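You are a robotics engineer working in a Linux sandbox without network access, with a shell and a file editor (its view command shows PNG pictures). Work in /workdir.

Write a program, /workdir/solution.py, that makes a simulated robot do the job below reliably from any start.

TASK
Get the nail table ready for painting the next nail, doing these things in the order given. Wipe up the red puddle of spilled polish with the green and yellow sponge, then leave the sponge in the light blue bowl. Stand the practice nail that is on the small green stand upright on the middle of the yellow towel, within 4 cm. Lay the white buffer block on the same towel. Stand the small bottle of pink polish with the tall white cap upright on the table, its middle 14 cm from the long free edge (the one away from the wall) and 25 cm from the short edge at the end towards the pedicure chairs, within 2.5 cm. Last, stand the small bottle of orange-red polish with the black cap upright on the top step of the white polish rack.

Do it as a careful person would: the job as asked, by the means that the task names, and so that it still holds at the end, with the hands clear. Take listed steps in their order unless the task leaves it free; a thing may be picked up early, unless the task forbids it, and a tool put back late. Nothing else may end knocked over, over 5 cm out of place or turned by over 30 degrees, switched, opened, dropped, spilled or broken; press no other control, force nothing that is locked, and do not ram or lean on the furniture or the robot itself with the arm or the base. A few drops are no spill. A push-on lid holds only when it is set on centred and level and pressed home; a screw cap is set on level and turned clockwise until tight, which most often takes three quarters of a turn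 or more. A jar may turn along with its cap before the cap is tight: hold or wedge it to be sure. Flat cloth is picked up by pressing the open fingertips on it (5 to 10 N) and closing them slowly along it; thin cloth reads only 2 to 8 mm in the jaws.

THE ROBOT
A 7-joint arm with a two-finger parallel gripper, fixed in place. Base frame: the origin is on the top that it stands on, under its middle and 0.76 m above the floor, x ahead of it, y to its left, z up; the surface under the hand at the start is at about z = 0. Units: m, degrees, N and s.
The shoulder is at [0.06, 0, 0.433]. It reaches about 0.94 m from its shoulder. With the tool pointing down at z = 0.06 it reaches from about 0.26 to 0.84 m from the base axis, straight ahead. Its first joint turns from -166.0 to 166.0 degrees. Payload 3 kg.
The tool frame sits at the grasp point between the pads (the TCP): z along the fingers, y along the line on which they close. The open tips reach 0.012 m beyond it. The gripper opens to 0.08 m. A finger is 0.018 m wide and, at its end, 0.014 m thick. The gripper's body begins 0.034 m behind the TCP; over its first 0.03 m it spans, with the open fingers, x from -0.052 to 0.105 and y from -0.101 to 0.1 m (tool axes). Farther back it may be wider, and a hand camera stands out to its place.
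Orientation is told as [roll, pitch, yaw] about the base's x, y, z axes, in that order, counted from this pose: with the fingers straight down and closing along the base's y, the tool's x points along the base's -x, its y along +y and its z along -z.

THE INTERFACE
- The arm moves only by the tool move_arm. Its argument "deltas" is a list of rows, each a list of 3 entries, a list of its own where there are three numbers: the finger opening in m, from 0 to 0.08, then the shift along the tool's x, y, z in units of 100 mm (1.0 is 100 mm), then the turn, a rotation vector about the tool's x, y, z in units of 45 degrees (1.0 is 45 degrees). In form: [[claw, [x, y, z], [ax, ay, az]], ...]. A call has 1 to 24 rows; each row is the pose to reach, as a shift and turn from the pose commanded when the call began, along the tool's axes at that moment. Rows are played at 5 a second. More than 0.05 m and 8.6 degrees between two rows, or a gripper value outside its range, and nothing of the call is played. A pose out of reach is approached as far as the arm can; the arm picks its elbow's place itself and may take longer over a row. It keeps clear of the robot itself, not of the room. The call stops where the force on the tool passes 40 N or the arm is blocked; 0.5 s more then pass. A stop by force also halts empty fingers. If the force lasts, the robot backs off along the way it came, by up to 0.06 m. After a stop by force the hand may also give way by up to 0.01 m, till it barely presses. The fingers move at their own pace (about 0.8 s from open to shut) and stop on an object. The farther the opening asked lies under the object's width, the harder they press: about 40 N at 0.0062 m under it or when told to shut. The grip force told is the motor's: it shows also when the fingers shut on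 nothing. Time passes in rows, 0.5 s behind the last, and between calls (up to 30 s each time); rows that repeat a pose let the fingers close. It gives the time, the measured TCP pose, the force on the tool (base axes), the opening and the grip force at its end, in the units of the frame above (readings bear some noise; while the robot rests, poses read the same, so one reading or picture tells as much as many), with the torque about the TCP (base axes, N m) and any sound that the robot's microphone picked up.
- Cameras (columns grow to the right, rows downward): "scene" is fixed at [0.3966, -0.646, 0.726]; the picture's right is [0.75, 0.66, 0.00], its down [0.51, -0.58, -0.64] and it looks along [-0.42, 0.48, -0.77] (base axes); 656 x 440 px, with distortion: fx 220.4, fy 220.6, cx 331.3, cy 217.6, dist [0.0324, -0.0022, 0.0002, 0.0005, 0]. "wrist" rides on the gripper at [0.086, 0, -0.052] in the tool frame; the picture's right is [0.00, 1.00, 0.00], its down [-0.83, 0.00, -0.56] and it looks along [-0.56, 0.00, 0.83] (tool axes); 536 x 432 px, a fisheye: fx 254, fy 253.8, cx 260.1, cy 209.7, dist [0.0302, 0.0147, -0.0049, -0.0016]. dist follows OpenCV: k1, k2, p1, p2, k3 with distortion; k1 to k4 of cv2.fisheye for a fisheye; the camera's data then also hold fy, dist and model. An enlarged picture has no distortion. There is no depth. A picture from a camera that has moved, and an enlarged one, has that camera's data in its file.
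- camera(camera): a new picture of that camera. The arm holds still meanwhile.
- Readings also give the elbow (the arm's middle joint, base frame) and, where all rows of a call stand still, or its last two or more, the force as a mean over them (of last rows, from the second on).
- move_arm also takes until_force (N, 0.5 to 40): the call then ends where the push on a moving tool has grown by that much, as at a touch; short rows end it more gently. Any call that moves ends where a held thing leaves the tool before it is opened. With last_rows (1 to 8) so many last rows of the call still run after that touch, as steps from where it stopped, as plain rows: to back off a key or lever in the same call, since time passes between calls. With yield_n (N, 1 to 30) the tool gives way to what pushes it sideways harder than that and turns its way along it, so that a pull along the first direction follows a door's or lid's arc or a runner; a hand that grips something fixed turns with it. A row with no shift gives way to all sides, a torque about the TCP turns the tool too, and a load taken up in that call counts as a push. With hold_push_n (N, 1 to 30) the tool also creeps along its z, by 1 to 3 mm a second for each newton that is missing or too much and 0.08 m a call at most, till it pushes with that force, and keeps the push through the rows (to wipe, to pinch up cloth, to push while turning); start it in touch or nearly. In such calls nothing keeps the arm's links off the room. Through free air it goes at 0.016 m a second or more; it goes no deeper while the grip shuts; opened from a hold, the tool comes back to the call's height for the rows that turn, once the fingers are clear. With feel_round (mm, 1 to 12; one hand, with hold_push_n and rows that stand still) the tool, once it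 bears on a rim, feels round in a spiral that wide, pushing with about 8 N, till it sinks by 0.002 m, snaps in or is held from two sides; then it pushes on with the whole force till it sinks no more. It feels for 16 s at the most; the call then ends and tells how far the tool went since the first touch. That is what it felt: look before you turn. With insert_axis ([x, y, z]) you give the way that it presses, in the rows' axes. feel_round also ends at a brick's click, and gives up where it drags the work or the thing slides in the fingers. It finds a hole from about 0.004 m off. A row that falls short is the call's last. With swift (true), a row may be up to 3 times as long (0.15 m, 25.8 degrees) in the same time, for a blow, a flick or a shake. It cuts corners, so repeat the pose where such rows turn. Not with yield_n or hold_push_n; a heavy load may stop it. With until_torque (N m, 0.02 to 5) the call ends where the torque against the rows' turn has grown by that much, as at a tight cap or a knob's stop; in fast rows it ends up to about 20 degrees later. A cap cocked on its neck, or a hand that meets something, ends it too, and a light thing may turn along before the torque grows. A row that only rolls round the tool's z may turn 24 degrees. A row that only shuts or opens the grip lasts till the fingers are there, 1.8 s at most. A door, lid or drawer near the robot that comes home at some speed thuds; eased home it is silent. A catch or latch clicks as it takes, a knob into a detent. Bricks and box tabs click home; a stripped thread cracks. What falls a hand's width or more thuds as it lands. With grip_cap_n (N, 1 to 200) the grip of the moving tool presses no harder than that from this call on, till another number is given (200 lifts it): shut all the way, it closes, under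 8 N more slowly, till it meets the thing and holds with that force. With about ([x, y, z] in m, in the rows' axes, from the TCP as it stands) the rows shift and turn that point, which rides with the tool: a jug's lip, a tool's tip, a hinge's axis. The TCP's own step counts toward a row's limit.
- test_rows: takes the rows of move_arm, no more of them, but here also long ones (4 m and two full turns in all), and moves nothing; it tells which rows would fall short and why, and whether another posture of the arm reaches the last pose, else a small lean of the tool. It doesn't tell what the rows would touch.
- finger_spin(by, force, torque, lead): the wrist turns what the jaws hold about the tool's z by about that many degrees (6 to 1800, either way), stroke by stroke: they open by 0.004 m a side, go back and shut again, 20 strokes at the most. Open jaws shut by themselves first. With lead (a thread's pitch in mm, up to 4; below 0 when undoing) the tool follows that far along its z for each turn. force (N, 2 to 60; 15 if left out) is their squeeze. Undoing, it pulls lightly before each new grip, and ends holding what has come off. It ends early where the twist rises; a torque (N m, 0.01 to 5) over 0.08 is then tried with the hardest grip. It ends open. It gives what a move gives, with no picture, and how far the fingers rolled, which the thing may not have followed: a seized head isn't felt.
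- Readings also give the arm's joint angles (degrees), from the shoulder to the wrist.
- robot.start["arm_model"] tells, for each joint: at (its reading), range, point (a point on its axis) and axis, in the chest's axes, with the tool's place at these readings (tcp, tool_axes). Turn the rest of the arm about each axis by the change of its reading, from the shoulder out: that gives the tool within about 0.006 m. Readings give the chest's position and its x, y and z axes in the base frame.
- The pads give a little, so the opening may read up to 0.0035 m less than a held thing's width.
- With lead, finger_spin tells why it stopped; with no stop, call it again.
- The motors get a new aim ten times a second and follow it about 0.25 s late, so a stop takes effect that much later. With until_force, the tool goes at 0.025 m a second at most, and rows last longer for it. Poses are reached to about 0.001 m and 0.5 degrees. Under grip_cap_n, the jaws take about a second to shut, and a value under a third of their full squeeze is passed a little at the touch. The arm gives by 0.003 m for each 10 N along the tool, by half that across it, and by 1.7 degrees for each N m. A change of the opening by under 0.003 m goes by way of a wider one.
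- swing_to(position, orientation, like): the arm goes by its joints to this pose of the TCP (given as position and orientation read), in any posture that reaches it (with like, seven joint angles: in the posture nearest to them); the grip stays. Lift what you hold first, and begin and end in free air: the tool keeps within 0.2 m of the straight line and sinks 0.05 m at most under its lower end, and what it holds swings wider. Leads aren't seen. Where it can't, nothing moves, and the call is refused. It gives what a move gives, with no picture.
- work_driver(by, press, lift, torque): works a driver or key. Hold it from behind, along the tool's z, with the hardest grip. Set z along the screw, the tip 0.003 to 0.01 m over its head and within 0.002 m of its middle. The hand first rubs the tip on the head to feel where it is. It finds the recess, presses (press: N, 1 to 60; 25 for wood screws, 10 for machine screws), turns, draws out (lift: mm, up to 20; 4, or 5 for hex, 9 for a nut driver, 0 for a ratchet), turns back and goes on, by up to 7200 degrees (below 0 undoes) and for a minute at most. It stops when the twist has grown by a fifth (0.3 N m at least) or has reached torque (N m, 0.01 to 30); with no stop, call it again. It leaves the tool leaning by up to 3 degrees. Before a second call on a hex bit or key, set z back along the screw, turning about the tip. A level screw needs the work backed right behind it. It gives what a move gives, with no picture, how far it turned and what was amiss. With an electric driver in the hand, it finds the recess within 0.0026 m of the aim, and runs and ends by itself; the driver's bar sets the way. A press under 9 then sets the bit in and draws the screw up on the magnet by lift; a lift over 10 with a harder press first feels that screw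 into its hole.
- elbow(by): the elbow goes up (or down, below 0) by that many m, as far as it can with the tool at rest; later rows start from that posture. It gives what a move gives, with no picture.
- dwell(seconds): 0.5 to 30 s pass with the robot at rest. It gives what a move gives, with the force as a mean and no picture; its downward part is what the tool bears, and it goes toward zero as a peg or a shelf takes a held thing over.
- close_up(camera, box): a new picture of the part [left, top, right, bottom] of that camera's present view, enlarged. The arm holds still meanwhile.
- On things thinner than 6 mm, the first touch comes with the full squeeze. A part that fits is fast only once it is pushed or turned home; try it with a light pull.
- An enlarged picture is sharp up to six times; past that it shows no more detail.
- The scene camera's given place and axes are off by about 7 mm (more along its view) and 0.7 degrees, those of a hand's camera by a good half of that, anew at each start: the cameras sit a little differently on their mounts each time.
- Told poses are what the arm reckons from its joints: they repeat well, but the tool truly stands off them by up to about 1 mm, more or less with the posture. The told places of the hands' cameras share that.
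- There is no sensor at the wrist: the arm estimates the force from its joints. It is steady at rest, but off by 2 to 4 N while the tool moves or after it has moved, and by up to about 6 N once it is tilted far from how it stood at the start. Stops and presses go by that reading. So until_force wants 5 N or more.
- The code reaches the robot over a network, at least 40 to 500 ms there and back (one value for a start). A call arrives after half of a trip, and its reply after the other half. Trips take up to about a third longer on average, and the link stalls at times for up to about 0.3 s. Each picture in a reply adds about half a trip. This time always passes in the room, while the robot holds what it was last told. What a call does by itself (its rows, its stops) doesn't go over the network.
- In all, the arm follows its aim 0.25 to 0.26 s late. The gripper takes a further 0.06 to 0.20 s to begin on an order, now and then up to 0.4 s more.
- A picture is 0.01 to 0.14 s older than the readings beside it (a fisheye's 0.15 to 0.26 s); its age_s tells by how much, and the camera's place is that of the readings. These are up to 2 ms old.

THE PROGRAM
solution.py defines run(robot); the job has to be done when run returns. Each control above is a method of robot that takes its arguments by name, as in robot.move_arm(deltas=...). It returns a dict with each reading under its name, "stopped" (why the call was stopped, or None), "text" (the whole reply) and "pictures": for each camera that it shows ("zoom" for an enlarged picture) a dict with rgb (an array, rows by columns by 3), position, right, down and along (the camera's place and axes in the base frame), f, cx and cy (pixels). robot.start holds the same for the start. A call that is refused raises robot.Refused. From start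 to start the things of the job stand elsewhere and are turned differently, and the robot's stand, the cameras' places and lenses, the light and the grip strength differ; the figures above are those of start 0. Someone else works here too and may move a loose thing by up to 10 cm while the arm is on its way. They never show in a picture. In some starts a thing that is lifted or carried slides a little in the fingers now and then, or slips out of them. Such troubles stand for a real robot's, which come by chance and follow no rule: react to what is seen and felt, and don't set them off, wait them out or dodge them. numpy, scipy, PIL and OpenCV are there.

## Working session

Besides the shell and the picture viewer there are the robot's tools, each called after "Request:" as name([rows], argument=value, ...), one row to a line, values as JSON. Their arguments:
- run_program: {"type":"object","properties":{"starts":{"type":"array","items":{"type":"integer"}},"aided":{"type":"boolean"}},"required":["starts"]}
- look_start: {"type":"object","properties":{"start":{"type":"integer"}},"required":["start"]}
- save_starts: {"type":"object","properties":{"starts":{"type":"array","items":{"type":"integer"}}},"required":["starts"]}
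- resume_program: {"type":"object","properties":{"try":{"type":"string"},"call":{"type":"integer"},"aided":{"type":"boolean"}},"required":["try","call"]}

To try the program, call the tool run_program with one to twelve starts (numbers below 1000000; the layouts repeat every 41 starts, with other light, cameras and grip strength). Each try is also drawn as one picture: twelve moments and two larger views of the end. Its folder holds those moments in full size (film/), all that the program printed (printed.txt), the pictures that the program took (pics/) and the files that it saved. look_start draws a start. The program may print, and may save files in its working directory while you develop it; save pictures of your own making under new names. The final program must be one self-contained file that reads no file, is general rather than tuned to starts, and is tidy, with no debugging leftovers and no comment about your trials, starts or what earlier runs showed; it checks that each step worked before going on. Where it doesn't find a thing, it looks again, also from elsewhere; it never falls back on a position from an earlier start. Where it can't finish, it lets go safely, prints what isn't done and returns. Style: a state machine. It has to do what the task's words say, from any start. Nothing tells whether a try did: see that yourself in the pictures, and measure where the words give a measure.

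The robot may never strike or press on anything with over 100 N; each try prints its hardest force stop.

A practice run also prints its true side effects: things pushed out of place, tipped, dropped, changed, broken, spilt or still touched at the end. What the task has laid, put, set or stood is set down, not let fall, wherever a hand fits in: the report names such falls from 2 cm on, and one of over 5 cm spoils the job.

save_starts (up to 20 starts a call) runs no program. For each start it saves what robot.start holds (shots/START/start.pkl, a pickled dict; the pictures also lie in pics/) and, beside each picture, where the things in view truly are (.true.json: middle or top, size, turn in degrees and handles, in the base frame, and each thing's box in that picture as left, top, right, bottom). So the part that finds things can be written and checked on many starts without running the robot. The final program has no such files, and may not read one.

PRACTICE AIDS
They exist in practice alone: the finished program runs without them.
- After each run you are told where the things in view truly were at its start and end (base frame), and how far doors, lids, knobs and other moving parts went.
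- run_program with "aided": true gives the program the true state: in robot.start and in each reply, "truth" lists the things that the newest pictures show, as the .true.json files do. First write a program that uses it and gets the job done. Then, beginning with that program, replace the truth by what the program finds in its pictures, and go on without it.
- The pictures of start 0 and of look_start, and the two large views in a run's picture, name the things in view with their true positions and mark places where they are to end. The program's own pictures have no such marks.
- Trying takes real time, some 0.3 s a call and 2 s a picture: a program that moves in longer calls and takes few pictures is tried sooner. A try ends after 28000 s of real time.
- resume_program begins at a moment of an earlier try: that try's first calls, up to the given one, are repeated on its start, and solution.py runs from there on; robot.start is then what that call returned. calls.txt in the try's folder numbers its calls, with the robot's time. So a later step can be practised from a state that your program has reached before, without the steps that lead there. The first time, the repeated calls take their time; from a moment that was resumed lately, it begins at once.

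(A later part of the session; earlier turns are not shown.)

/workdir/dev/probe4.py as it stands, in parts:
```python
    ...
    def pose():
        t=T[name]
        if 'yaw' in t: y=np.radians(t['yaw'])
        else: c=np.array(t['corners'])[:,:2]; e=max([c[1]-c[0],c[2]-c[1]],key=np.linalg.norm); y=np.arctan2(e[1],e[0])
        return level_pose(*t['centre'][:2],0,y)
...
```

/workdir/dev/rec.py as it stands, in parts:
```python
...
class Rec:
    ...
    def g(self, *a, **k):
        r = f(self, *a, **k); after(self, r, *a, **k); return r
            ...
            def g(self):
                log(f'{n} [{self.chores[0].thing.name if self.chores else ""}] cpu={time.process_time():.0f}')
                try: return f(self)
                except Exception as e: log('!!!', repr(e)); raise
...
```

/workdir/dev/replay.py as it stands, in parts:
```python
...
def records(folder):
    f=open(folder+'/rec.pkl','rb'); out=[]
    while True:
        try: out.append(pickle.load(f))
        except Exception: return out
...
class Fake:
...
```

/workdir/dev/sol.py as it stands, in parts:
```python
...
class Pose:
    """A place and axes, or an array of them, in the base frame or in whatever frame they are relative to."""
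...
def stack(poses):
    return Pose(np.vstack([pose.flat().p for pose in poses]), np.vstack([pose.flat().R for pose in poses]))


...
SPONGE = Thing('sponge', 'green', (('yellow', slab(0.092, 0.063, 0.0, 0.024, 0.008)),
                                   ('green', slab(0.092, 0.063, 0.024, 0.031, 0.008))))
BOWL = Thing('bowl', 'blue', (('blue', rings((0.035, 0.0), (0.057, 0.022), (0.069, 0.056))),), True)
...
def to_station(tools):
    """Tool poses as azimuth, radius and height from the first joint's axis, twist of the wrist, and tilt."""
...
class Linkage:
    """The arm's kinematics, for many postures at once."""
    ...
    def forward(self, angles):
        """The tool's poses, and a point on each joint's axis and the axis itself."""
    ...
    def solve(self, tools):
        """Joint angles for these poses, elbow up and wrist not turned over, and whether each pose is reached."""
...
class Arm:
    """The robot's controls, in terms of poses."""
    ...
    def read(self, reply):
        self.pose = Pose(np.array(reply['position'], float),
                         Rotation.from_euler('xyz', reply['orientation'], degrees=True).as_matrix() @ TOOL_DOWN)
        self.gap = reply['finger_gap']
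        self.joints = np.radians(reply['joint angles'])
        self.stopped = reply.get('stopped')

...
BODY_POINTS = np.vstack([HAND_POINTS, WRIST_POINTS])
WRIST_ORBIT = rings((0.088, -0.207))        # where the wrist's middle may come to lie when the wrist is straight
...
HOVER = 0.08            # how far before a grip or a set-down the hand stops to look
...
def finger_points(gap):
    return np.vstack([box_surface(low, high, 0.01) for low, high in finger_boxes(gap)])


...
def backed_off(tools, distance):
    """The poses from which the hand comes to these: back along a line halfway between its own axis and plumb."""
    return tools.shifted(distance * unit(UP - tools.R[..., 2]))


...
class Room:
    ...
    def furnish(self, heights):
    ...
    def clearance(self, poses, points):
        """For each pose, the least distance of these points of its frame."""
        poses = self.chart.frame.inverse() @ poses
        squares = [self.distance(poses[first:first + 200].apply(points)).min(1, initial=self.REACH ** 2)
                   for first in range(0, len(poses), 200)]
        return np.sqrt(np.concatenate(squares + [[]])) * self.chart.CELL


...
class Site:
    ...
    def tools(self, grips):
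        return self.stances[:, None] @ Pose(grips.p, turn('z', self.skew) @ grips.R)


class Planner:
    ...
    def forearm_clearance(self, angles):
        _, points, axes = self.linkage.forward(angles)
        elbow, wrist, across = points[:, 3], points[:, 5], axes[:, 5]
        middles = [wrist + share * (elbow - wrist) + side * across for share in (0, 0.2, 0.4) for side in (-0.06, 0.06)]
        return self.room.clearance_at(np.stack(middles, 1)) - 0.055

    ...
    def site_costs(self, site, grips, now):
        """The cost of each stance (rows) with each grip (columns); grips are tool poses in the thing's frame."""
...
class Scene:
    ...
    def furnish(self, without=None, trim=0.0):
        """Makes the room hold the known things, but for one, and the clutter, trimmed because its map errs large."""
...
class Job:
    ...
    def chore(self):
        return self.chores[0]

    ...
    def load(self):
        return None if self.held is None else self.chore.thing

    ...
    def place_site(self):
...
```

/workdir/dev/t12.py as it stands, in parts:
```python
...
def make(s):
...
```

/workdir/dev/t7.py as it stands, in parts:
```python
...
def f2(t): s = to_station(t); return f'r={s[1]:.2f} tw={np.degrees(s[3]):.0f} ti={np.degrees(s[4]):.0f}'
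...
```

```bash
cd /workdir; cat > dev/t26.py <<'E'
from t12 import *
for s in map(int,sys.argv[1:]):
    job=make(s); sc=job.scene; sc.furnish(SPONGE)
    grips,gc=job.chore.grips(); site=job.place_site(); C=job.planner.site_costs(site,grips,job.arm.pose); T=site.tools(grips)
    print(s,sc.poses[BOWL].p,'grips',[(round(g.p[0],2),round(float(np.degrees(to_station(g)[4])))) for g in grips if g.p[0]==0])
    for k in np.flatnonzero(grips.p[:,0]==0):
        t=T[:,k]; order=to_station(t)[:,3].argsort()[::2]; t=t[order]
        q,ok=job.linkage.solve(t); qh,_=job.linkage.solve(backed_off(t,HOVER))
        print('tilt',np.degrees(to_station(t)[0,4]).round())
        for name,v in (('tw',np.degrees(to_station(t)[:,3])),('cost',C[order,k]),('tips',1000*sc.room.clearance(t,finger_points(site.gap))),('body',1000*sc.room.clearance(t,BODY_POINTS)),('fore',1000*job.planner.forearm_clearance(q)),('orbit',1000*(sc.room.clearance(t,WRIST_ORBIT)-.055)),('q5',np.degrees(q[:,4])),('q6',np.degrees(q[:,5])),('q5h',np.degrees(qh[:,4])),('q6h',np.degrees(qh[:,5]))):
            print(f'  {name:6}',''.join(f'{x:5.0f}' for x in v))
E
python dev/t26.py 34
```

```text
34 [ 0.288 -0.227  0.   ] grips [(np.float64(0.0), -30), (np.float64(0.0), -20), (np.float64(0.0), -10), (np.float64(0.0), 0), (np.float64(0.0), 10), (np.float64(0.0), 20), (np.float64(0.0), 30), (np.float64(0.0), 40)]
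tilt -30.0
  tw      -222 -202 -182 -162 -142 -122 -102  -82  -62  -42  -22   -2   18   38   58   78   98  118
  cost    1012 1011 1011 1011 1011 1011 1010 1010 1010 1010 1010 1010 1010 1010 1011 1011 1011 1011
  tips       0    0    0    0    0    0    0    0    0    0    0    0    0    0    0    0    0    0
  body       0    0    0    0    0    0    8    8    8    8    8    8    8    8    0    0    0    0
  fore      25   25    7    3    1    7   17   25   24    2   -1   -0   -2   -4   14   25   25   25
  orbit    -55  -55  -55  -55  -47  -12   22   25   25   10   -7  -12  -12    5    3  -30  -55  -55
  q5       -11  -15   -1   13   28   46   66   90  -55   -0  -12   -8   13    0   46   95   10   53
  q6        26   32   33   33   31   28   24   21  -31  -33  -33  -33  -33  -33  -32  -24    6   29
  q5h      -15  -12   -1   10   22   36   53   75  100  -24   -0   -0   -0 -109   75  -12    7   39
  q6h       39   44   45   44   41   38   33   29   26  -33  -33  -33  -33   58  -32    4   18   37
tilt -20.0
  tw      -222 -202 -182 -162 -142 -122 -102  -82  -62  -42  -22   -2   18   38   58   78   98  118
  cost    1012 1011 1011 1011 1011 1011 2036    9   13 2024 2023 2022 2023 2025 1011 1011 1011 1012
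  tips       4    0    4    4    4    4    4    4    4    4    4    4    4    4    4    4    4    4
  body       0    0    0    0    0    0    4   16   14   14   13   13   15   14    0    0    0    4
  fore      25   25   25   25   21   10    4   25   25   22   23   25   22   20   24   25   25   25
  orbit    -55  -55  -55  -55  -51  -28   -2   17   25   25   17   14   13    4  -15  -42  -55  -55
  q5       -15  -17   -1   14   31   49   70  -70  -44    0   -0   -0   -0   -0   42   62   61   58
  q6        13   18   18   18   17   14   10  -14  -29  -33  -33  -33  -33  -33  -32  -18    3   15
  q5h      -19  -12   -1   10   23   37   55   76  -77  -38    0    0   -0   33   66  -26   -3   40
  q6h       27   30   31   30   28   25   22   18  -18  -29  -33  -33  -33  -30  -20   -1   10   24
tilt -10.0
  tw      -222 -202 -182 -162 -142 -122 -102  -82  -62  -42  -22   -2   18   38   58   78   98  118
  cost    1012 1011 1014 1011 1011 1011 1011   15   10   12   17   19   18   16 1011 1011 1011  116
  tips       4    4    4    4    4    4    4    4    4    4    4    4    4    4    4    4    4    4
  body       0    0    4    0    0    0    0   20   20   20   20   20   20    8    0    0    0   20
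  fore      25   25   25   25   25   25   25   25   25   25   25   25   25   25   25   25   25   25
  orbit    -55  -55  -55  -55  -49  -37  -23  -10   -1    2    2    1   -9  -17  -30  -46  -51  -55
  q5       -11  -11   -1    9   18  -45  -41  -32  -23  -16    7    1   -5   14   22   30   40   11
  q6        -1    2    3    2    0   -2   -9  -16  -22  -27  -31  -32  -31  -28  -23  -17  -10   -5
  q5h      -18  -12   -1   11   23   36   51   67  -62  -32  -15    1   12   29   56   57   46   30
  q6h       13   15   16   15   14   12    9    6   -7  -15  -19  -20  -19  -16   -9    1    7   10
tilt 0.0
  tw      -222 -202 -182 -162 -142 -122 -102  -82  -62  -42  -22   -2   18   38   58   78   98  118
  cost    1012 1011   34   34 1011 1011 1011   33   31   32   30   30   33 1011 1011 1011   34   51
  tips       4    4    4    4    4    4    4    4    4    4    4    4    4    4    4    4    4    4
  body       0    0    8   23    0    0    0   12   24   24   24   24   24    0    0    0   12   24
  fore      25   25   25   25   25   25   25   25   25   25   25   25   25   25   25   25   25   25
  orbit    -37  -35  -35  -37  -37  -38  -35  -35  -35  -37  -35  -35  -37  -37  -38  -35  -35  -35
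  q5       -15    0    0    0    0    0    0    0    0    0    0    0    0    0    0    0    0    0
  q6       -14  -14  -14  -14  -14  -14  -14  -14  -14  -14  -14  -14  -14  -14  -14  -14  -14  -14
  q5h      -18    0    0    0    0    0    0    0    0    0    0    0    0    0    0    0    0    0
  q6h       -1   -1   -1   -1   -1   -1   -1   -1   -1   -1   -1   -1   -1   -1   -1   -1   -1   -1
tilt 10.0
  tw      -222 -202 -182 -162 -142 -122 -102  -82  -62  -42  -22   -2   18   38   58   78   98  118
  cost      37   42   22   18   16 1011 1011 1011  110  122  114  109  115 1011 1011 1011   16   12
  tips       4    4    4    4    4    4    4    4    4    4    4    4    4    4    4    4    4    4
  body       4    4   13   20    8    0    0    0   12   20   20   20    4    0    0    0   20   20
  fore      25   25   25   25   25   25   25   25   25   25   25   25   25   25   25   25   25   25
  orbit      2    2    1   -9  -17  -30  -46  -51  -55  -55  -55  -55  -55  -49  -37  -23  -10   -1
  q5       -23    1    1   -5   14   22   30   40   45  -20  -11   -1    9   18  -45   27   22   14
  q6       -28  -30  -32  -31  -28  -23  -17  -10   -3   -0    2    3    2    0   -2   -9  -15  -21
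  q5h      -27    2    1   12   29   56  -69  -54  -39  -25  -13   -1   10   23   36   51   67   81
  q6h      -14  -18  -20  -19  -16   -9    5    9   12   14   15   16   15   14   12    9    6   -3
tilt 20.0
  tw      -222 -202 -182 -162 -142 -122 -102  -82  -62  -42  -22   -2   18   38   58   78   98  118
  cost    2048 2048 2023 2024 2026 1011 1011 1011 1011 1011 1010 1011 1010 1011 1011 2036 2031   13
  tips       4    4    4    4    4    4    4    4    4    4    0    4    4    4    4    4    4    4
  body      16   16   16   16   16    0    0    0    0    0    0    4    0    0    0    4   16   16
  fore      25   25   25   22   20   25   25   25   25   25   25   25   25   21   10    4    1   25
  orbit     25   17   14   13    4  -15  -42  -55  -55  -55  -55  -55  -55  -51  -28   -2   17   25
  q5       -32   -7   -0   -0   -0  -36   62   61  -53  -34  -17   -1   14   31   49   70   98   21
  q6       -33  -33  -33  -33  -33  -30  -18    3   13   16   18   18   18   17   14   10    5  -25
  q5h      -38   -8    0   -0   33   66  -80  -59  -40  -25  -13   -1   10   23   37   55   76   99
  q6h      -29  -33  -33  -33  -30  -20   17   21   25   28   30   31   30   28   25   22   18   14
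tilt 30.0
  tw      -222 -202 -182 -162 -142 -122 -102  -82  -62  -42  -22   -2   18   38   58   78   98  118
  cost    1011 1011 1011 1011 1011 1011 1011 1011 1011 1011 1010 1010 1010 1011 1011 1011 1011 1011
  tips       0    0    0    0    0    0    0    0    0    0    0    0    0    0    0    0    0    0
  body       4    4    4    4    4    0    0    0    0    0    0    0    0    0    0    4    4    4
  fore       6   10   -0   -2   -4   17  -14    1   13   25   25    7    3    1    7   17   25   25
  orbit     10   -7  -12  -12    5    3  -30  -55  -55  -55  -55  -55  -55  -47  -12   22   25   25
  q5       -41  -17   -8   13    0   46  -95  -70  -49  -32  -16   -1   13   28   46   66   90  -43
  q6       -33  -33  -33  -33  -33  -32   21   23   27   30   32   33   33   31   27   24   21  -26
  q5h      -49  -19   -0   -0 -109 -104  -79  -57  -39  -24  -12   -1   10   22   36   53   75  100
  q6h      -33  -33  -33  -33   26   25   28   32   37   41   44   45   44   41   38   33   29   25
tilt 40.0
  tw      -222 -202 -182 -162 -142 -122 -102  -82  -62  -42  -22   -2   18   38   58   78   98  118
  cost    1012 1011 1011 1011 1011 1011 1011 1011 1011 1011 1010 1010 1010 1011 1011 1011 1011 1011
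  tips       0    0    0    0    0    0    0    0    0    0    0    0    0    0    0    0    0    0
  body       0    0    0    0    0    0    0    0    0    0    0    0    0    0    0    0    0    0
  fore       2   -7  -25  -36  -24   12  -15  -23  -20  -11   -3  -27  -25  -11   13   25   25   25
  orbit     -3  -28  -32  -29  -10   25   -9  -51  -55  -55  -55  -55  -55  -39    6   25   25   25
  q5       -52  -27   -3   12    0   60  -88  -65  -45  -29  -14   -1   12   26   42   61   84  108
  q6       -33  -33  -33  -33  -33  -31   33   35   39   43   46   47   46   44   40   36   33   25
  q5h      -27  -31   -2   -9 -109 -101  -76  -54  -37  -23  -12   -1   10   21   34   51   72   96
  q6h      -33  -33  -33  -33   26   37   39   43   48   53   57   58   57   54   49   44   40   37
```

```bash
cd /workdir; for s in 198 176; do echo == $s; awk '/^CARRY \[sponge/{f=1} /^REACH \[practice/{f=0} f' runs/027_start$s/log.txt | cut -c1-170; done
```

```text
== 198
CARRY [sponge] cpu=11
  chosen p=[ 0.289 -0.226  0.046] az=-45 r=0.32 tw=115 tilt=10 clear [0.004]
  path n=4 top=0.28 cost=24.0
   45 swing 0 t=94 p=[0.4332 0.1396 0.2798] F=[ 0.1  0.  -0.4] gap=0.0365 q=[ 20 -10   0 156   0  34  20]  
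   46 swing 0 t=96 p=[ 0.4101 -0.0784  0.28  ] F=[-0.9 -1.4 -0.5] gap=0.0365 q=[-14 -16   0 161   8  37  60]  
   47 swing 0 t=99 p=[ 0.2826 -0.2282  0.2797] F=[ 0.6 -0.8 -0.7] gap=0.0361 q=[-48 -26   1 172  18  32  97]  
   48 swing 0 t=101 p=[ 0.2823 -0.2285  0.1256] F=[-0.9 -1.3 -0.3] gap=0.0361 q=[-64  18  27 159  81   1  40]  
   49 camera
SET_DOWN [sponge] cpu=12
   50 move_ 3 t=104 p=[ 0.2868 -0.2264  0.076 ] F=[-0.4 -0.6 -0.2] gap=0.0361 q=[-53  30  16 146 116   1   4]  
   51 move_ 12 t=106 p=[ 0.2913 -0.2308  0.0515] F=[-1.  -1.4 -0.8] gap=0.0361 q=[-48  34   9 143 120   4  -1] {'until_force': 5} stopped in row 8: the arm was blocked (f
   52 move_ 7 t=108 p=[ 0.2936 -0.2336  0.0505] F=[-0.3 -1.8 -0.8] gap=0.0361 q=[-47  35   8 142 122   5  -2] {'until_force': 5} stopped in row 4: the arm was blocked (fo
   53 move_ 1 t=108 p=[ 0.2936 -0.2339  0.0559] F=[-0.4 -2.3 -1.6] gap=0.0361 q=[-48  34   9 143 121   4  -1]  
      truth: sanitiser spray [ 0.434 -0.295  0.113] -> [ 0.435 -0.286  0.113] tilt 2
      truth: sanitiser spray trigger [ 0.403 -0.298  0.181] -> [ 0.405 -0.284  0.181] tilt None
   54 move_ 2 t=110 p=[ 0.2937 -0.2339  0.0557] F=[-0.6 -2.3 -1.4] gap=0.0722 q=[-48  34   9 143 121   4  -1]  
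      truth: sponge [ 0.293 -0.234  0.044] -> [ 0.291 -0.231  0.039] tilt None
      truth: sanitiser spray trigger [ 0.405 -0.284  0.181] -> [ 0.405 -0.29   0.18 ] tilt None
   55 move_ 5 t=112 p=[ 0.2868 -0.2351  0.1356] F=[-1.  -1.3 -0.8] gap=0.0722 q=[-65  15  28 160  76   1  45]  
      truth: sponge [ 0.291 -0.231  0.039] -> [ 0.28  -0.223  0.043] tilt None
CHECK_PLACE [sponge] cpu=12
   56 camera
  find sponge n=1 score=0.85 [ 0.285 -0.224  0.021] yaw=-159 up=1.00 err [ 4.7 -0.7] 
== 176
CARRY [sponge] cpu=11
  chosen p=[ 0.296 -0.204  0.046] az=-41 r=0.31 tw=109 tilt=10 clear [0.004]
  path n=4 top=0.23 cost=21.8
   45 swing 0 t=82 p=[0.4345 0.14   0.2297] F=[ 2.5 -0.9 -3.1] gap=0.0348 q=[ 21  -1   0 156   0  25  21]  
   46 swing 0 t=84 p=[ 0.4081 -0.0667  0.23  ] F=[-0.5 -1.3 -2.1] gap=0.0348 q=[-11  -7   0 163  10  27  55]  
   47 swing 0 t=86 p=[ 0.2899 -0.2079  0.2303] F=[ 0.8 -1.2 -3.1] gap=0.0348 q=[-42 -15   0 173  27  21  84]  
   48 swing 0 t=88 p=[ 0.2897 -0.2083  0.1254] F=[ 0.4 -3.2 -1.1] gap=0.0348 q=[-53  16  19 160  81   4  35]  
   49 camera
SET_DOWN [sponge] cpu=12
   50 move_ 3 t=90 p=[ 0.2932 -0.205   0.0763] F=[ 0.8 -2.6 -0.9] gap=0.0348 q=[-48  29  14 149 112   3   2]  
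   51 move_ 12 t=92 p=[ 0.2987 -0.2074  0.0489] F=[ 0.8 -1.5 -1.9] gap=0.0348 q=[-42  34   8 144 122   5  -7] {'until_force': 5} stopped in row 10: the arm was blocked (f
   52 move_ 1 t=93 p=[ 0.2989 -0.2075  0.0551] F=[ 0.8 -1.6 -3. ] gap=0.0348 q=[-43  33   9 144 120   5  -6]  
   53 move_ 2 t=94 p=[ 0.2986 -0.2074  0.0543] F=[ 0.2 -2.8 -3.1] gap=0.0718 q=[-43  33   9 144 120   5  -6]  
   54 move_ 5 t=96 p=[ 0.292  -0.2103  0.1343] F=[ 0.9 -0.5 -2.3] gap=0.0718 q=[-56  14  23 161  78   3  38]  
CHECK_PLACE [sponge] cpu=12
   55 camera
  find sponge n=1 score=0.94 [ 0.287 -0.211  0.021] yaw=-151 up=1.00 err [-1.   0.2] 
```

```bash
cd /workdir; cat > dev/t27.py <<'E'
from t7 import *
import glob
rows=[]
for f in sorted(glob.glob('runs/02[467]_start*')):
    recs=records(f); lk=Linkage(recs[0][2]); arm=Arm(Fake(recs,None)); H=[];G=[];hov=None;low=None
    for n,k,d in recs[1:]:
        if not(isinstance(d,dict) and 'position' in d): continue
        arm.read(d)
        if n=='swing_to':
            if low is not None: H.append(hov);G.append(low)
            hov=(arm.pose,arm.joints); low=None
        elif hov is not None and arm.pose.p[2]<hov[0].p[2]-.06 and (low is None or arm.pose.p[2]<low[0].p[2]): low=(arm.pose,arm.joints)
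    if not G: continue
    q,ok=lk.solve(stack([g[0] for g in G])); qr=np.array([g[1] for g in G]); qh=np.array([h[1] for h in H])
    d=np.linalg.norm(lk.forward(q)[1][:,5]-lk.forward(qr)[1][:,5],axis=1)
    for i in range(len(G)): rows.append((d[i],f[5:],f2(G[i][0]),np.degrees(qh[i,[2,4,5]]).round().astype(int),np.degrees(qr[i,[2,4,5]]).round().astype(int),np.degrees(q[i,[2,4,5]]).round().astype(int)))
rows.sort(key=lambda r:-r[0]); print(len(rows))
for r in rows[:32]: print(f'{r[0]:.3f}',r[1],r[2],'hover',r[3],'real',r[4],'pred',r[5])
print('near straight but fine:')
for r in rows[32:]:
    if abs(r[3][2])<12 and abs(r[3][1])>15: print(f'{r[0]:.3f}',r[1],r[2],'hover',r[3],'real',r[4],'pred',r[5])
E
python dev/t27.py
```

```text
403
0.174 024_start43 r=0.51 tw=26 ti=-30 hover [ 2 87 18] real [-33 146  -1] pred [-43 -22 -23]
0.163 024_start51 r=0.44 tw=-58 ti=-20 hover [15 75 11] real [17 95  6] pred [ 13 -64 -11]
0.163 024_start42 r=0.32 tw=-98 ti=20 hover [-13 -83  16] real [ -12 -104   13] pred [ -5  59 -18]
0.161 027_start159 r=0.60 tw=29 ti=-30 hover [-18 -75   6] real [-24 -86   0] pred [-21  63  -9]
0.160 026_start148 r=0.27 tw=-80 ti=20 hover [-13 -72  17] real [-15 -96  11] pred [ -6  65 -12]
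0.159 024_start48 r=0.26 tw=-73 ti=20 hover [ -9 -67  18] real [-15 -92  10] pred [-8 68 -8]
0.158 027_start181 r=0.61 tw=30 ti=-30 hover [-18 -73   6] real [-24 -83   0] pred [-23  63  -7]
0.157 024_start63 r=0.28 tw=91 ti=10 hover [28 88  0] real [  8 123   6] pred [  1 -25 -22]
0.157 024_start43 r=0.26 tw=-87 ti=10 hover [-26 -94   1] real [  -6 -126    8] pred [ -1  22 -24]
0.155 024_start51 r=0.33 tw=-97 ti=-20 hover [11 71 17] real [11 84 13] pred [ 23 -73   3]
0.152 024_start52 r=0.24 tw=-71 ti=10 hover [-19 -90   4] real [  -3 -124    9] pred [ -1  18 -23]
0.151 027_start181 r=0.28 tw=82 ti=10 hover [12 71  8] real [  7 115   6] pred [  2 -26 -19]
0.149 027_start159 r=0.24 tw=57 ti=20 hover [ 5 49 21] real [16 78  8] pred [ 14 -70   2]
0.148 027_start159 r=0.24 tw=-58 ti=20 hover [ -8 -55  18] real [-20 -79   4] pred [-10  66  -1]
0.141 024_start51 r=0.53 tw=15 ti=-30 hover [ 9 96 22] real [-32 143   5] pred [ -3  21 -27]
0.134 024_start49 r=0.58 tw=21 ti=-30 hover [10 93 15] real [-19 141  -7] pred [ -7  38 -18]
0.133 027_start162 r=0.56 tw=20 ti=-30 hover [ 3 87 16] real [-25 141  -3] pred [ -6  34 -22]
0.132 026_start69 r=0.24 tw=47 ti=20 hover [ 5 46 18] real [18 63  3] pred [ 12 -63   3]
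0.131 026_start69 r=0.54 tw=17 ti=-30 hover [10 98 21] real [-30 136   2] pred [ -4  27 -24]
0.126 026_start148 r=0.53 tw=25 ti=-30 hover [ 6 98 17] real [-30 142  -2] pred [ -6  40 -24]
0.125 024_start42 r=0.57 tw=20 ti=-30 hover [ 5 85 16] real [-22 134  -4] pred [ -6  34 -20]
0.125 027_start150 r=0.31 tw=75 ti=10 hover [10 51  9] real [ 34  71 -14] pred [  3 -33 -12]
0.124 027_start198 r=0.33 tw=115 ti=11 hover [27 81  1] real [  8 122   5] pred [ 25  17 -20]
0.123 027_start176 r=0.32 tw=110 ti=10 hover [19 81  4] real [  8 122   5] pred [ 26  18 -21]
0.118 024_start48 r=0.56 tw=28 ti=-30 hover [ 7 93 13] real [-25 139  -7] pred [ -9  49 -20]
0.116 024_start63 r=0.34 tw=-94 ti=10 hover [-20 -58   3] real [-33 -60 -16] pred [ -4  32 -14]
0.116 026_start60 r=0.57 tw=26 ti=-30 hover [ 1 38 45] real [-22 135  -7] pred [ -9  47 -18]
0.113 027_start150 r=0.33 tw=-80 ti=10 hover [-16 -54   5] real [-29 -58 -12] pred [ -4  34 -11]
0.105 026_start64 r=0.62 tw=16 ti=-30 hover [ 6 80 17] real [-14 112  -6] pred [ -7  31 -15]
0.096 027_start158 r=0.29 tw=-113 ti=-10 hover [21 51  4] real [ 29  49 -15] pred [  2 -28 -14]
0.075 027_start184 r=0.41 tw=-139 ti=20 hover [ -9  40 -20] real [ -2  32 -29] pred [-31 -15 -27]
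0.067 027_start194 r=0.33 tw=90 ti=10 hover [13 54  8] real [ 35  73 -14] pred [ 24  25 -12]
near straight but fine:
0.033 024_start98 r=0.27 tw=64 ti=10 hover [ 14 -56  -1] real [-10 -45 -20] pred [  1 -22 -18]
0.030 027_start194 r=0.34 tw=113 ti=10 hover [34 44 -7] real [ 32  39 -20] pred [ 23  18 -18]
0.029 026_start64 r=0.30 tw=-186 ti=0 hover [-10 -24  -8] real [-12 -21 -21] pred [  0   0 -20]
0.026 024_start54 r=0.43 tw=-51 ti=-20 hover [ 18 -71  -9] real [ -2 -61 -24] pred [  6 -47 -20]
0.024 026_start95 r=0.43 tw=-53 ti=-20 hover [ 24 -74  -6] real [ -1 -63 -22] pred [  7 -49 -19]
0.023 024_start53 r=0.57 tw=24 ti=-30 hover [-24  59  -9] real [ -1  57 -20] pred [ -9  44 -18]
0.023 024_start98 r=0.30 tw=-46 ti=10 hover [-10 -36   7] real [-18 -38  -6] pred [-14 -19  -7]
0.023 026_start139 r=0.30 tw=-46 ti=10 hover [-10 -36   7] real [-18 -38  -7] pred [-15 -19  -7]
0.020 027_start176 r=0.57 tw=24 ti=-30 hover [-25  60  -9] real [ -2  55 -20] pred [ -9  44 -18]
0.020 026_start75 r=0.58 tw=25 ti=-30 hover [-29  66  -6] real [ -6  60 -17] pred [-11  48 -16]
0.019 026_start108 r=0.58 tw=26 ti=-30 hover [-29  66  -6] real [ -6  60 -18] pred [-11  49 -16]
0.018 026_start59 r=0.58 tw=25 ti=-30 hover [-31  64  -5] real [ -6  59 -18] pred [-10  48 -16]
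0.018 027_start163 r=0.43 tw=54 ti=-20 hover [-26  69  -4] real [ -1  60 -21] pred [ -7  50 -19]
0.017 026_start72 r=0.58 tw=25 ti=-30 hover [-31  60  -6] real [ -5  58 -18] pred [-10  48 -17]
0.017 024_start52 r=0.58 tw=25 ti=-30 hover [-30  64  -6] real [ -6  57 -18] pred [-10  47 -17]
0.016 026_start71 r=0.58 tw=25 ti=-30 hover [-29  64  -7] real [ -5  57 -19] pred [-10  47 -17]
0.016 024_start67 r=0.58 tw=25 ti=-30 hover [-30  64  -6] real [ -6  57 -18] pred [-10  48 -17]
0.016 027_start198 r=0.58 tw=25 ti=-30 hover [-30  64  -6] real [ -7  59 -17] pred [-11  49 -16]
0.015 027_start194 r=0.58 tw=25 ti=-30 hover [-29  62  -7] real [ -6  55 -18] pred [-10  46 -17]
0.013 024_start48 r=0.50 tw=-46 ti=-10 hover [10 27  5] real [12 26 -3] pred [12 16 -3]
0.011 027_start150 r=0.58 tw=25 ti=-30 hover [-31  62  -6] real [ -7  56 -18] pred [-11  49 -17]
0.011 027_start161 r=0.58 tw=25 ti=-30 hover [-30  62  -6] real [ -9  56 -16] pred [-11  50 -15]
0.007 024_start49 r=0.44 tw=-36 ti=-10 hover [16 21 -4] real [ 15  19 -13] pred [ 14  14 -13]
0.005 026_start73 r=0.58 tw=31 ti=-30 hover [-40  60  -1] real [-18  61 -12] pred [-18  65 -12]
0.005 027_start196 r=0.58 tw=21 ti=-30 hover [-21  48 -11] real [ -6  40 -19] pred [ -7  37 -18]
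0.005 027_start159 r=0.85 tw=-165 ti=40 hover [-16 -23   1] real [ -9 -21  11] pred [-12 -14  11]
0.005 027_start194 r=0.32 tw=-139 ti=-10 hover [10 22  7] real [12 20 -4] pred [11 16 -4]
0.003 027_start163 r=0.55 tw=32 ti=-30 hover [-41  63  -3] real [-14  60 -17] pred [-13  62 -17]
0.002 026_start71 r=0.32 tw=-139 ti=-10 hover [10 20  8] real [12 19 -5] pred [12 17 -5]
```

```bash
cd /workdir; grep -h 'blocked' runs/02[467]_start*/log.txt | sed 's/.*stopped in row [0-9]*: //' | sed 's/[0-9.]\+/N/g' | sort | uniq -c; grep 'blocked (' runs/02[467]_start*/log.txt | cut -c1-260 | head
cat > dev/t28.py <<'E'
from t7 import *
import glob
rows=[];D=[]
for f in sorted(glob.glob('runs/02[467]_start*')):
    recs=records(f); lk=Linkage(recs[0][2]); arm=Arm(Fake(recs,None)); H=[];G=[];hov=None;low=None
    for n,k,d in recs[1:]:
        if not(isinstance(d,dict) and 'position' in d): continue
        arm.read(d)
        if n=='swing_to':
            if low is not None: H.append(hov);G.append(low)
            hov=(arm.pose,arm.joints); low=None
        elif hov is not None and arm.pose.p[2]<hov[0].p[2]-.06 and (low is None or arm.pose.p[2]<low[0].p[2]): low=(arm.pose,arm.joints)
    D.append((f,recs[0][2]['arm_model'],recs[0][2]['chest position'],[(h[0].p,h[0].R,h[1],g[0].p,g[0].R,g[1]) for h,g in zip(H,G)]))
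pickle.dump(D,open('dev/descents.pkl','wb'))
E
python dev/t28.py
```

```text
      3 the arm was blocked (forearm on something outside); the commanded pose is now the measured one
      1 the arm was blocked; the commanded pose is now the measured one
runs/027_start176/log.txt:   51 move_ 12 t=92 p=[ 0.2987 -0.2074  0.0489] F=[ 0.8 -1.5 -1.9] gap=0.0348 q=[-42  34   8 144 122   5  -7] {'until_force': 5} stopped in row 10: the arm was blocked (forearm on something outside); the commanded pose is now the meas
runs/027_start198/log.txt:   51 move_ 12 t=106 p=[ 0.2913 -0.2308  0.0515] F=[-1.  -1.4 -0.8] gap=0.0361 q=[-48  34   9 143 120   4  -1] {'until_force': 5} stopped in row 8: the arm was blocked (forearm on something outside); the commanded pose is now the meas
runs/027_start198/log.txt:   52 move_ 7 t=108 p=[ 0.2936 -0.2336  0.0505] F=[-0.3 -1.8 -0.8] gap=0.0361 q=[-47  35   8 142 122   5  -2] {'until_force': 5} stopped in row 4: the arm was blocked (forearm on something outside); the commanded pose is now the measu
```

```bash
cd /workdir; cat > dev/t29.py <<'E'
from t7 import *
D=pickle.load(open('dev/descents.pkl','rb'))
def descend(self,tools,angles,w,low,high,damp):
    angles=angles.copy(); misses=np.ones(len(tools))
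    for _ in range(30):
        busy=misses>.0005
        if not busy.any(): break
        now,points,axes=self.forward(angles[busy])
        error=np.c_[tools.p[busy]-now.p,.15*np.cross(now.R,tools.R[busy],axis=1).sum(-1)]
        J=np.dstack([np.cross(axes,now.p[:,None]-points),.3*axes])
        slack=np.minimum(angles[busy]-low,high-angles[busy])
        W=J*((slack/.25).clip(.01,1)*w)[...,None]
        gram=J.swapaxes(1,2)@W+damp*np.eye(6)
        step=(W@np.linalg.solve(gram,error[...,None]))[...,0]
        step*=np.minimum(1,.35/(abs(step).max(1,keepdims=True)+1e-9))
        angles[busy]=(angles[busy]+step).clip(low,high); misses[busy]=np.linalg.norm(error,axis=1)
    return angles,misses
for w3,n,wide in ((.15,1,0),(.15,1,1),(.15,3,1),(.5,1,1),(.5,3,1),(1,1,1),(1,3,1),(1,1,0),(.5,1,0),(2,3,1)):
    E=[];M=[]
    for f,m,c,L in D:
        lk=Linkage({'arm_model':m,'chest position':c}); low,high=np.radians(m['range']).T if wide else (lk.low,lk.high)
        hp,hR,hq,gp,gR,gq=map(np.array,zip(*L)); q=hq
        for s in np.arange(1,n+1)/n: q,mi=descend(lk,Pose(hp+s*(gp-hp),gR),q,np.array([1,1,w3,1,1,1,1]),low,high,1e-4)
        E+=list(np.linalg.norm(lk.forward(q)[1][:,5]-lk.forward(gq)[1][:,5],axis=1)); M+=list(mi)
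    E=np.array(E); print(w3,n,wide,'>.02',(E>.02).sum(),'>.04',(E>.04).sum(),'>.08',(E>.08).sum(),'max',E.max().round(3),'unreached',(np.array(M)>.002).sum())
print(D[0][1]['range'])
E
python dev/t29.py
```

```text
0.15 1 0 >.02 25 >.04 10 >.08 0 max 0.072 unreached 15
0.15 1 1 >.02 20 >.04 11 >.08 0 max 0.066 unreached 0
0.15 3 1 >.02 22 >.04 10 >.08 0 max 0.071 unreached 0
0.5 1 1 >.02 11 >.04 8 >.08 0 max 0.059 unreached 0
0.5 3 1 >.02 10 >.04 8 >.08 0 max 0.066 unreached 0
1 1 1 >.02 11 >.04 8 >.08 0 max 0.056 unreached 0
1 3 1 >.02 10 >.04 8 >.08 0 max 0.063 unreached 0
1 1 0 >.02 16 >.04 9 >.08 0 max 0.072 unreached 15
0.5 1 0 >.02 16 >.04 9 >.08 0 max 0.072 unreached 15
2 3 1 >.02 10 >.04 8 >.08 0 max 0.058 unreached 0
[[-164.0, 164.0], [-99.0, 99.0], [-164.0, 164.0], [6.0, 174.0], [-164.0, 164.0], [-33.0, 179.0], [-209.0, 119.0]]
```

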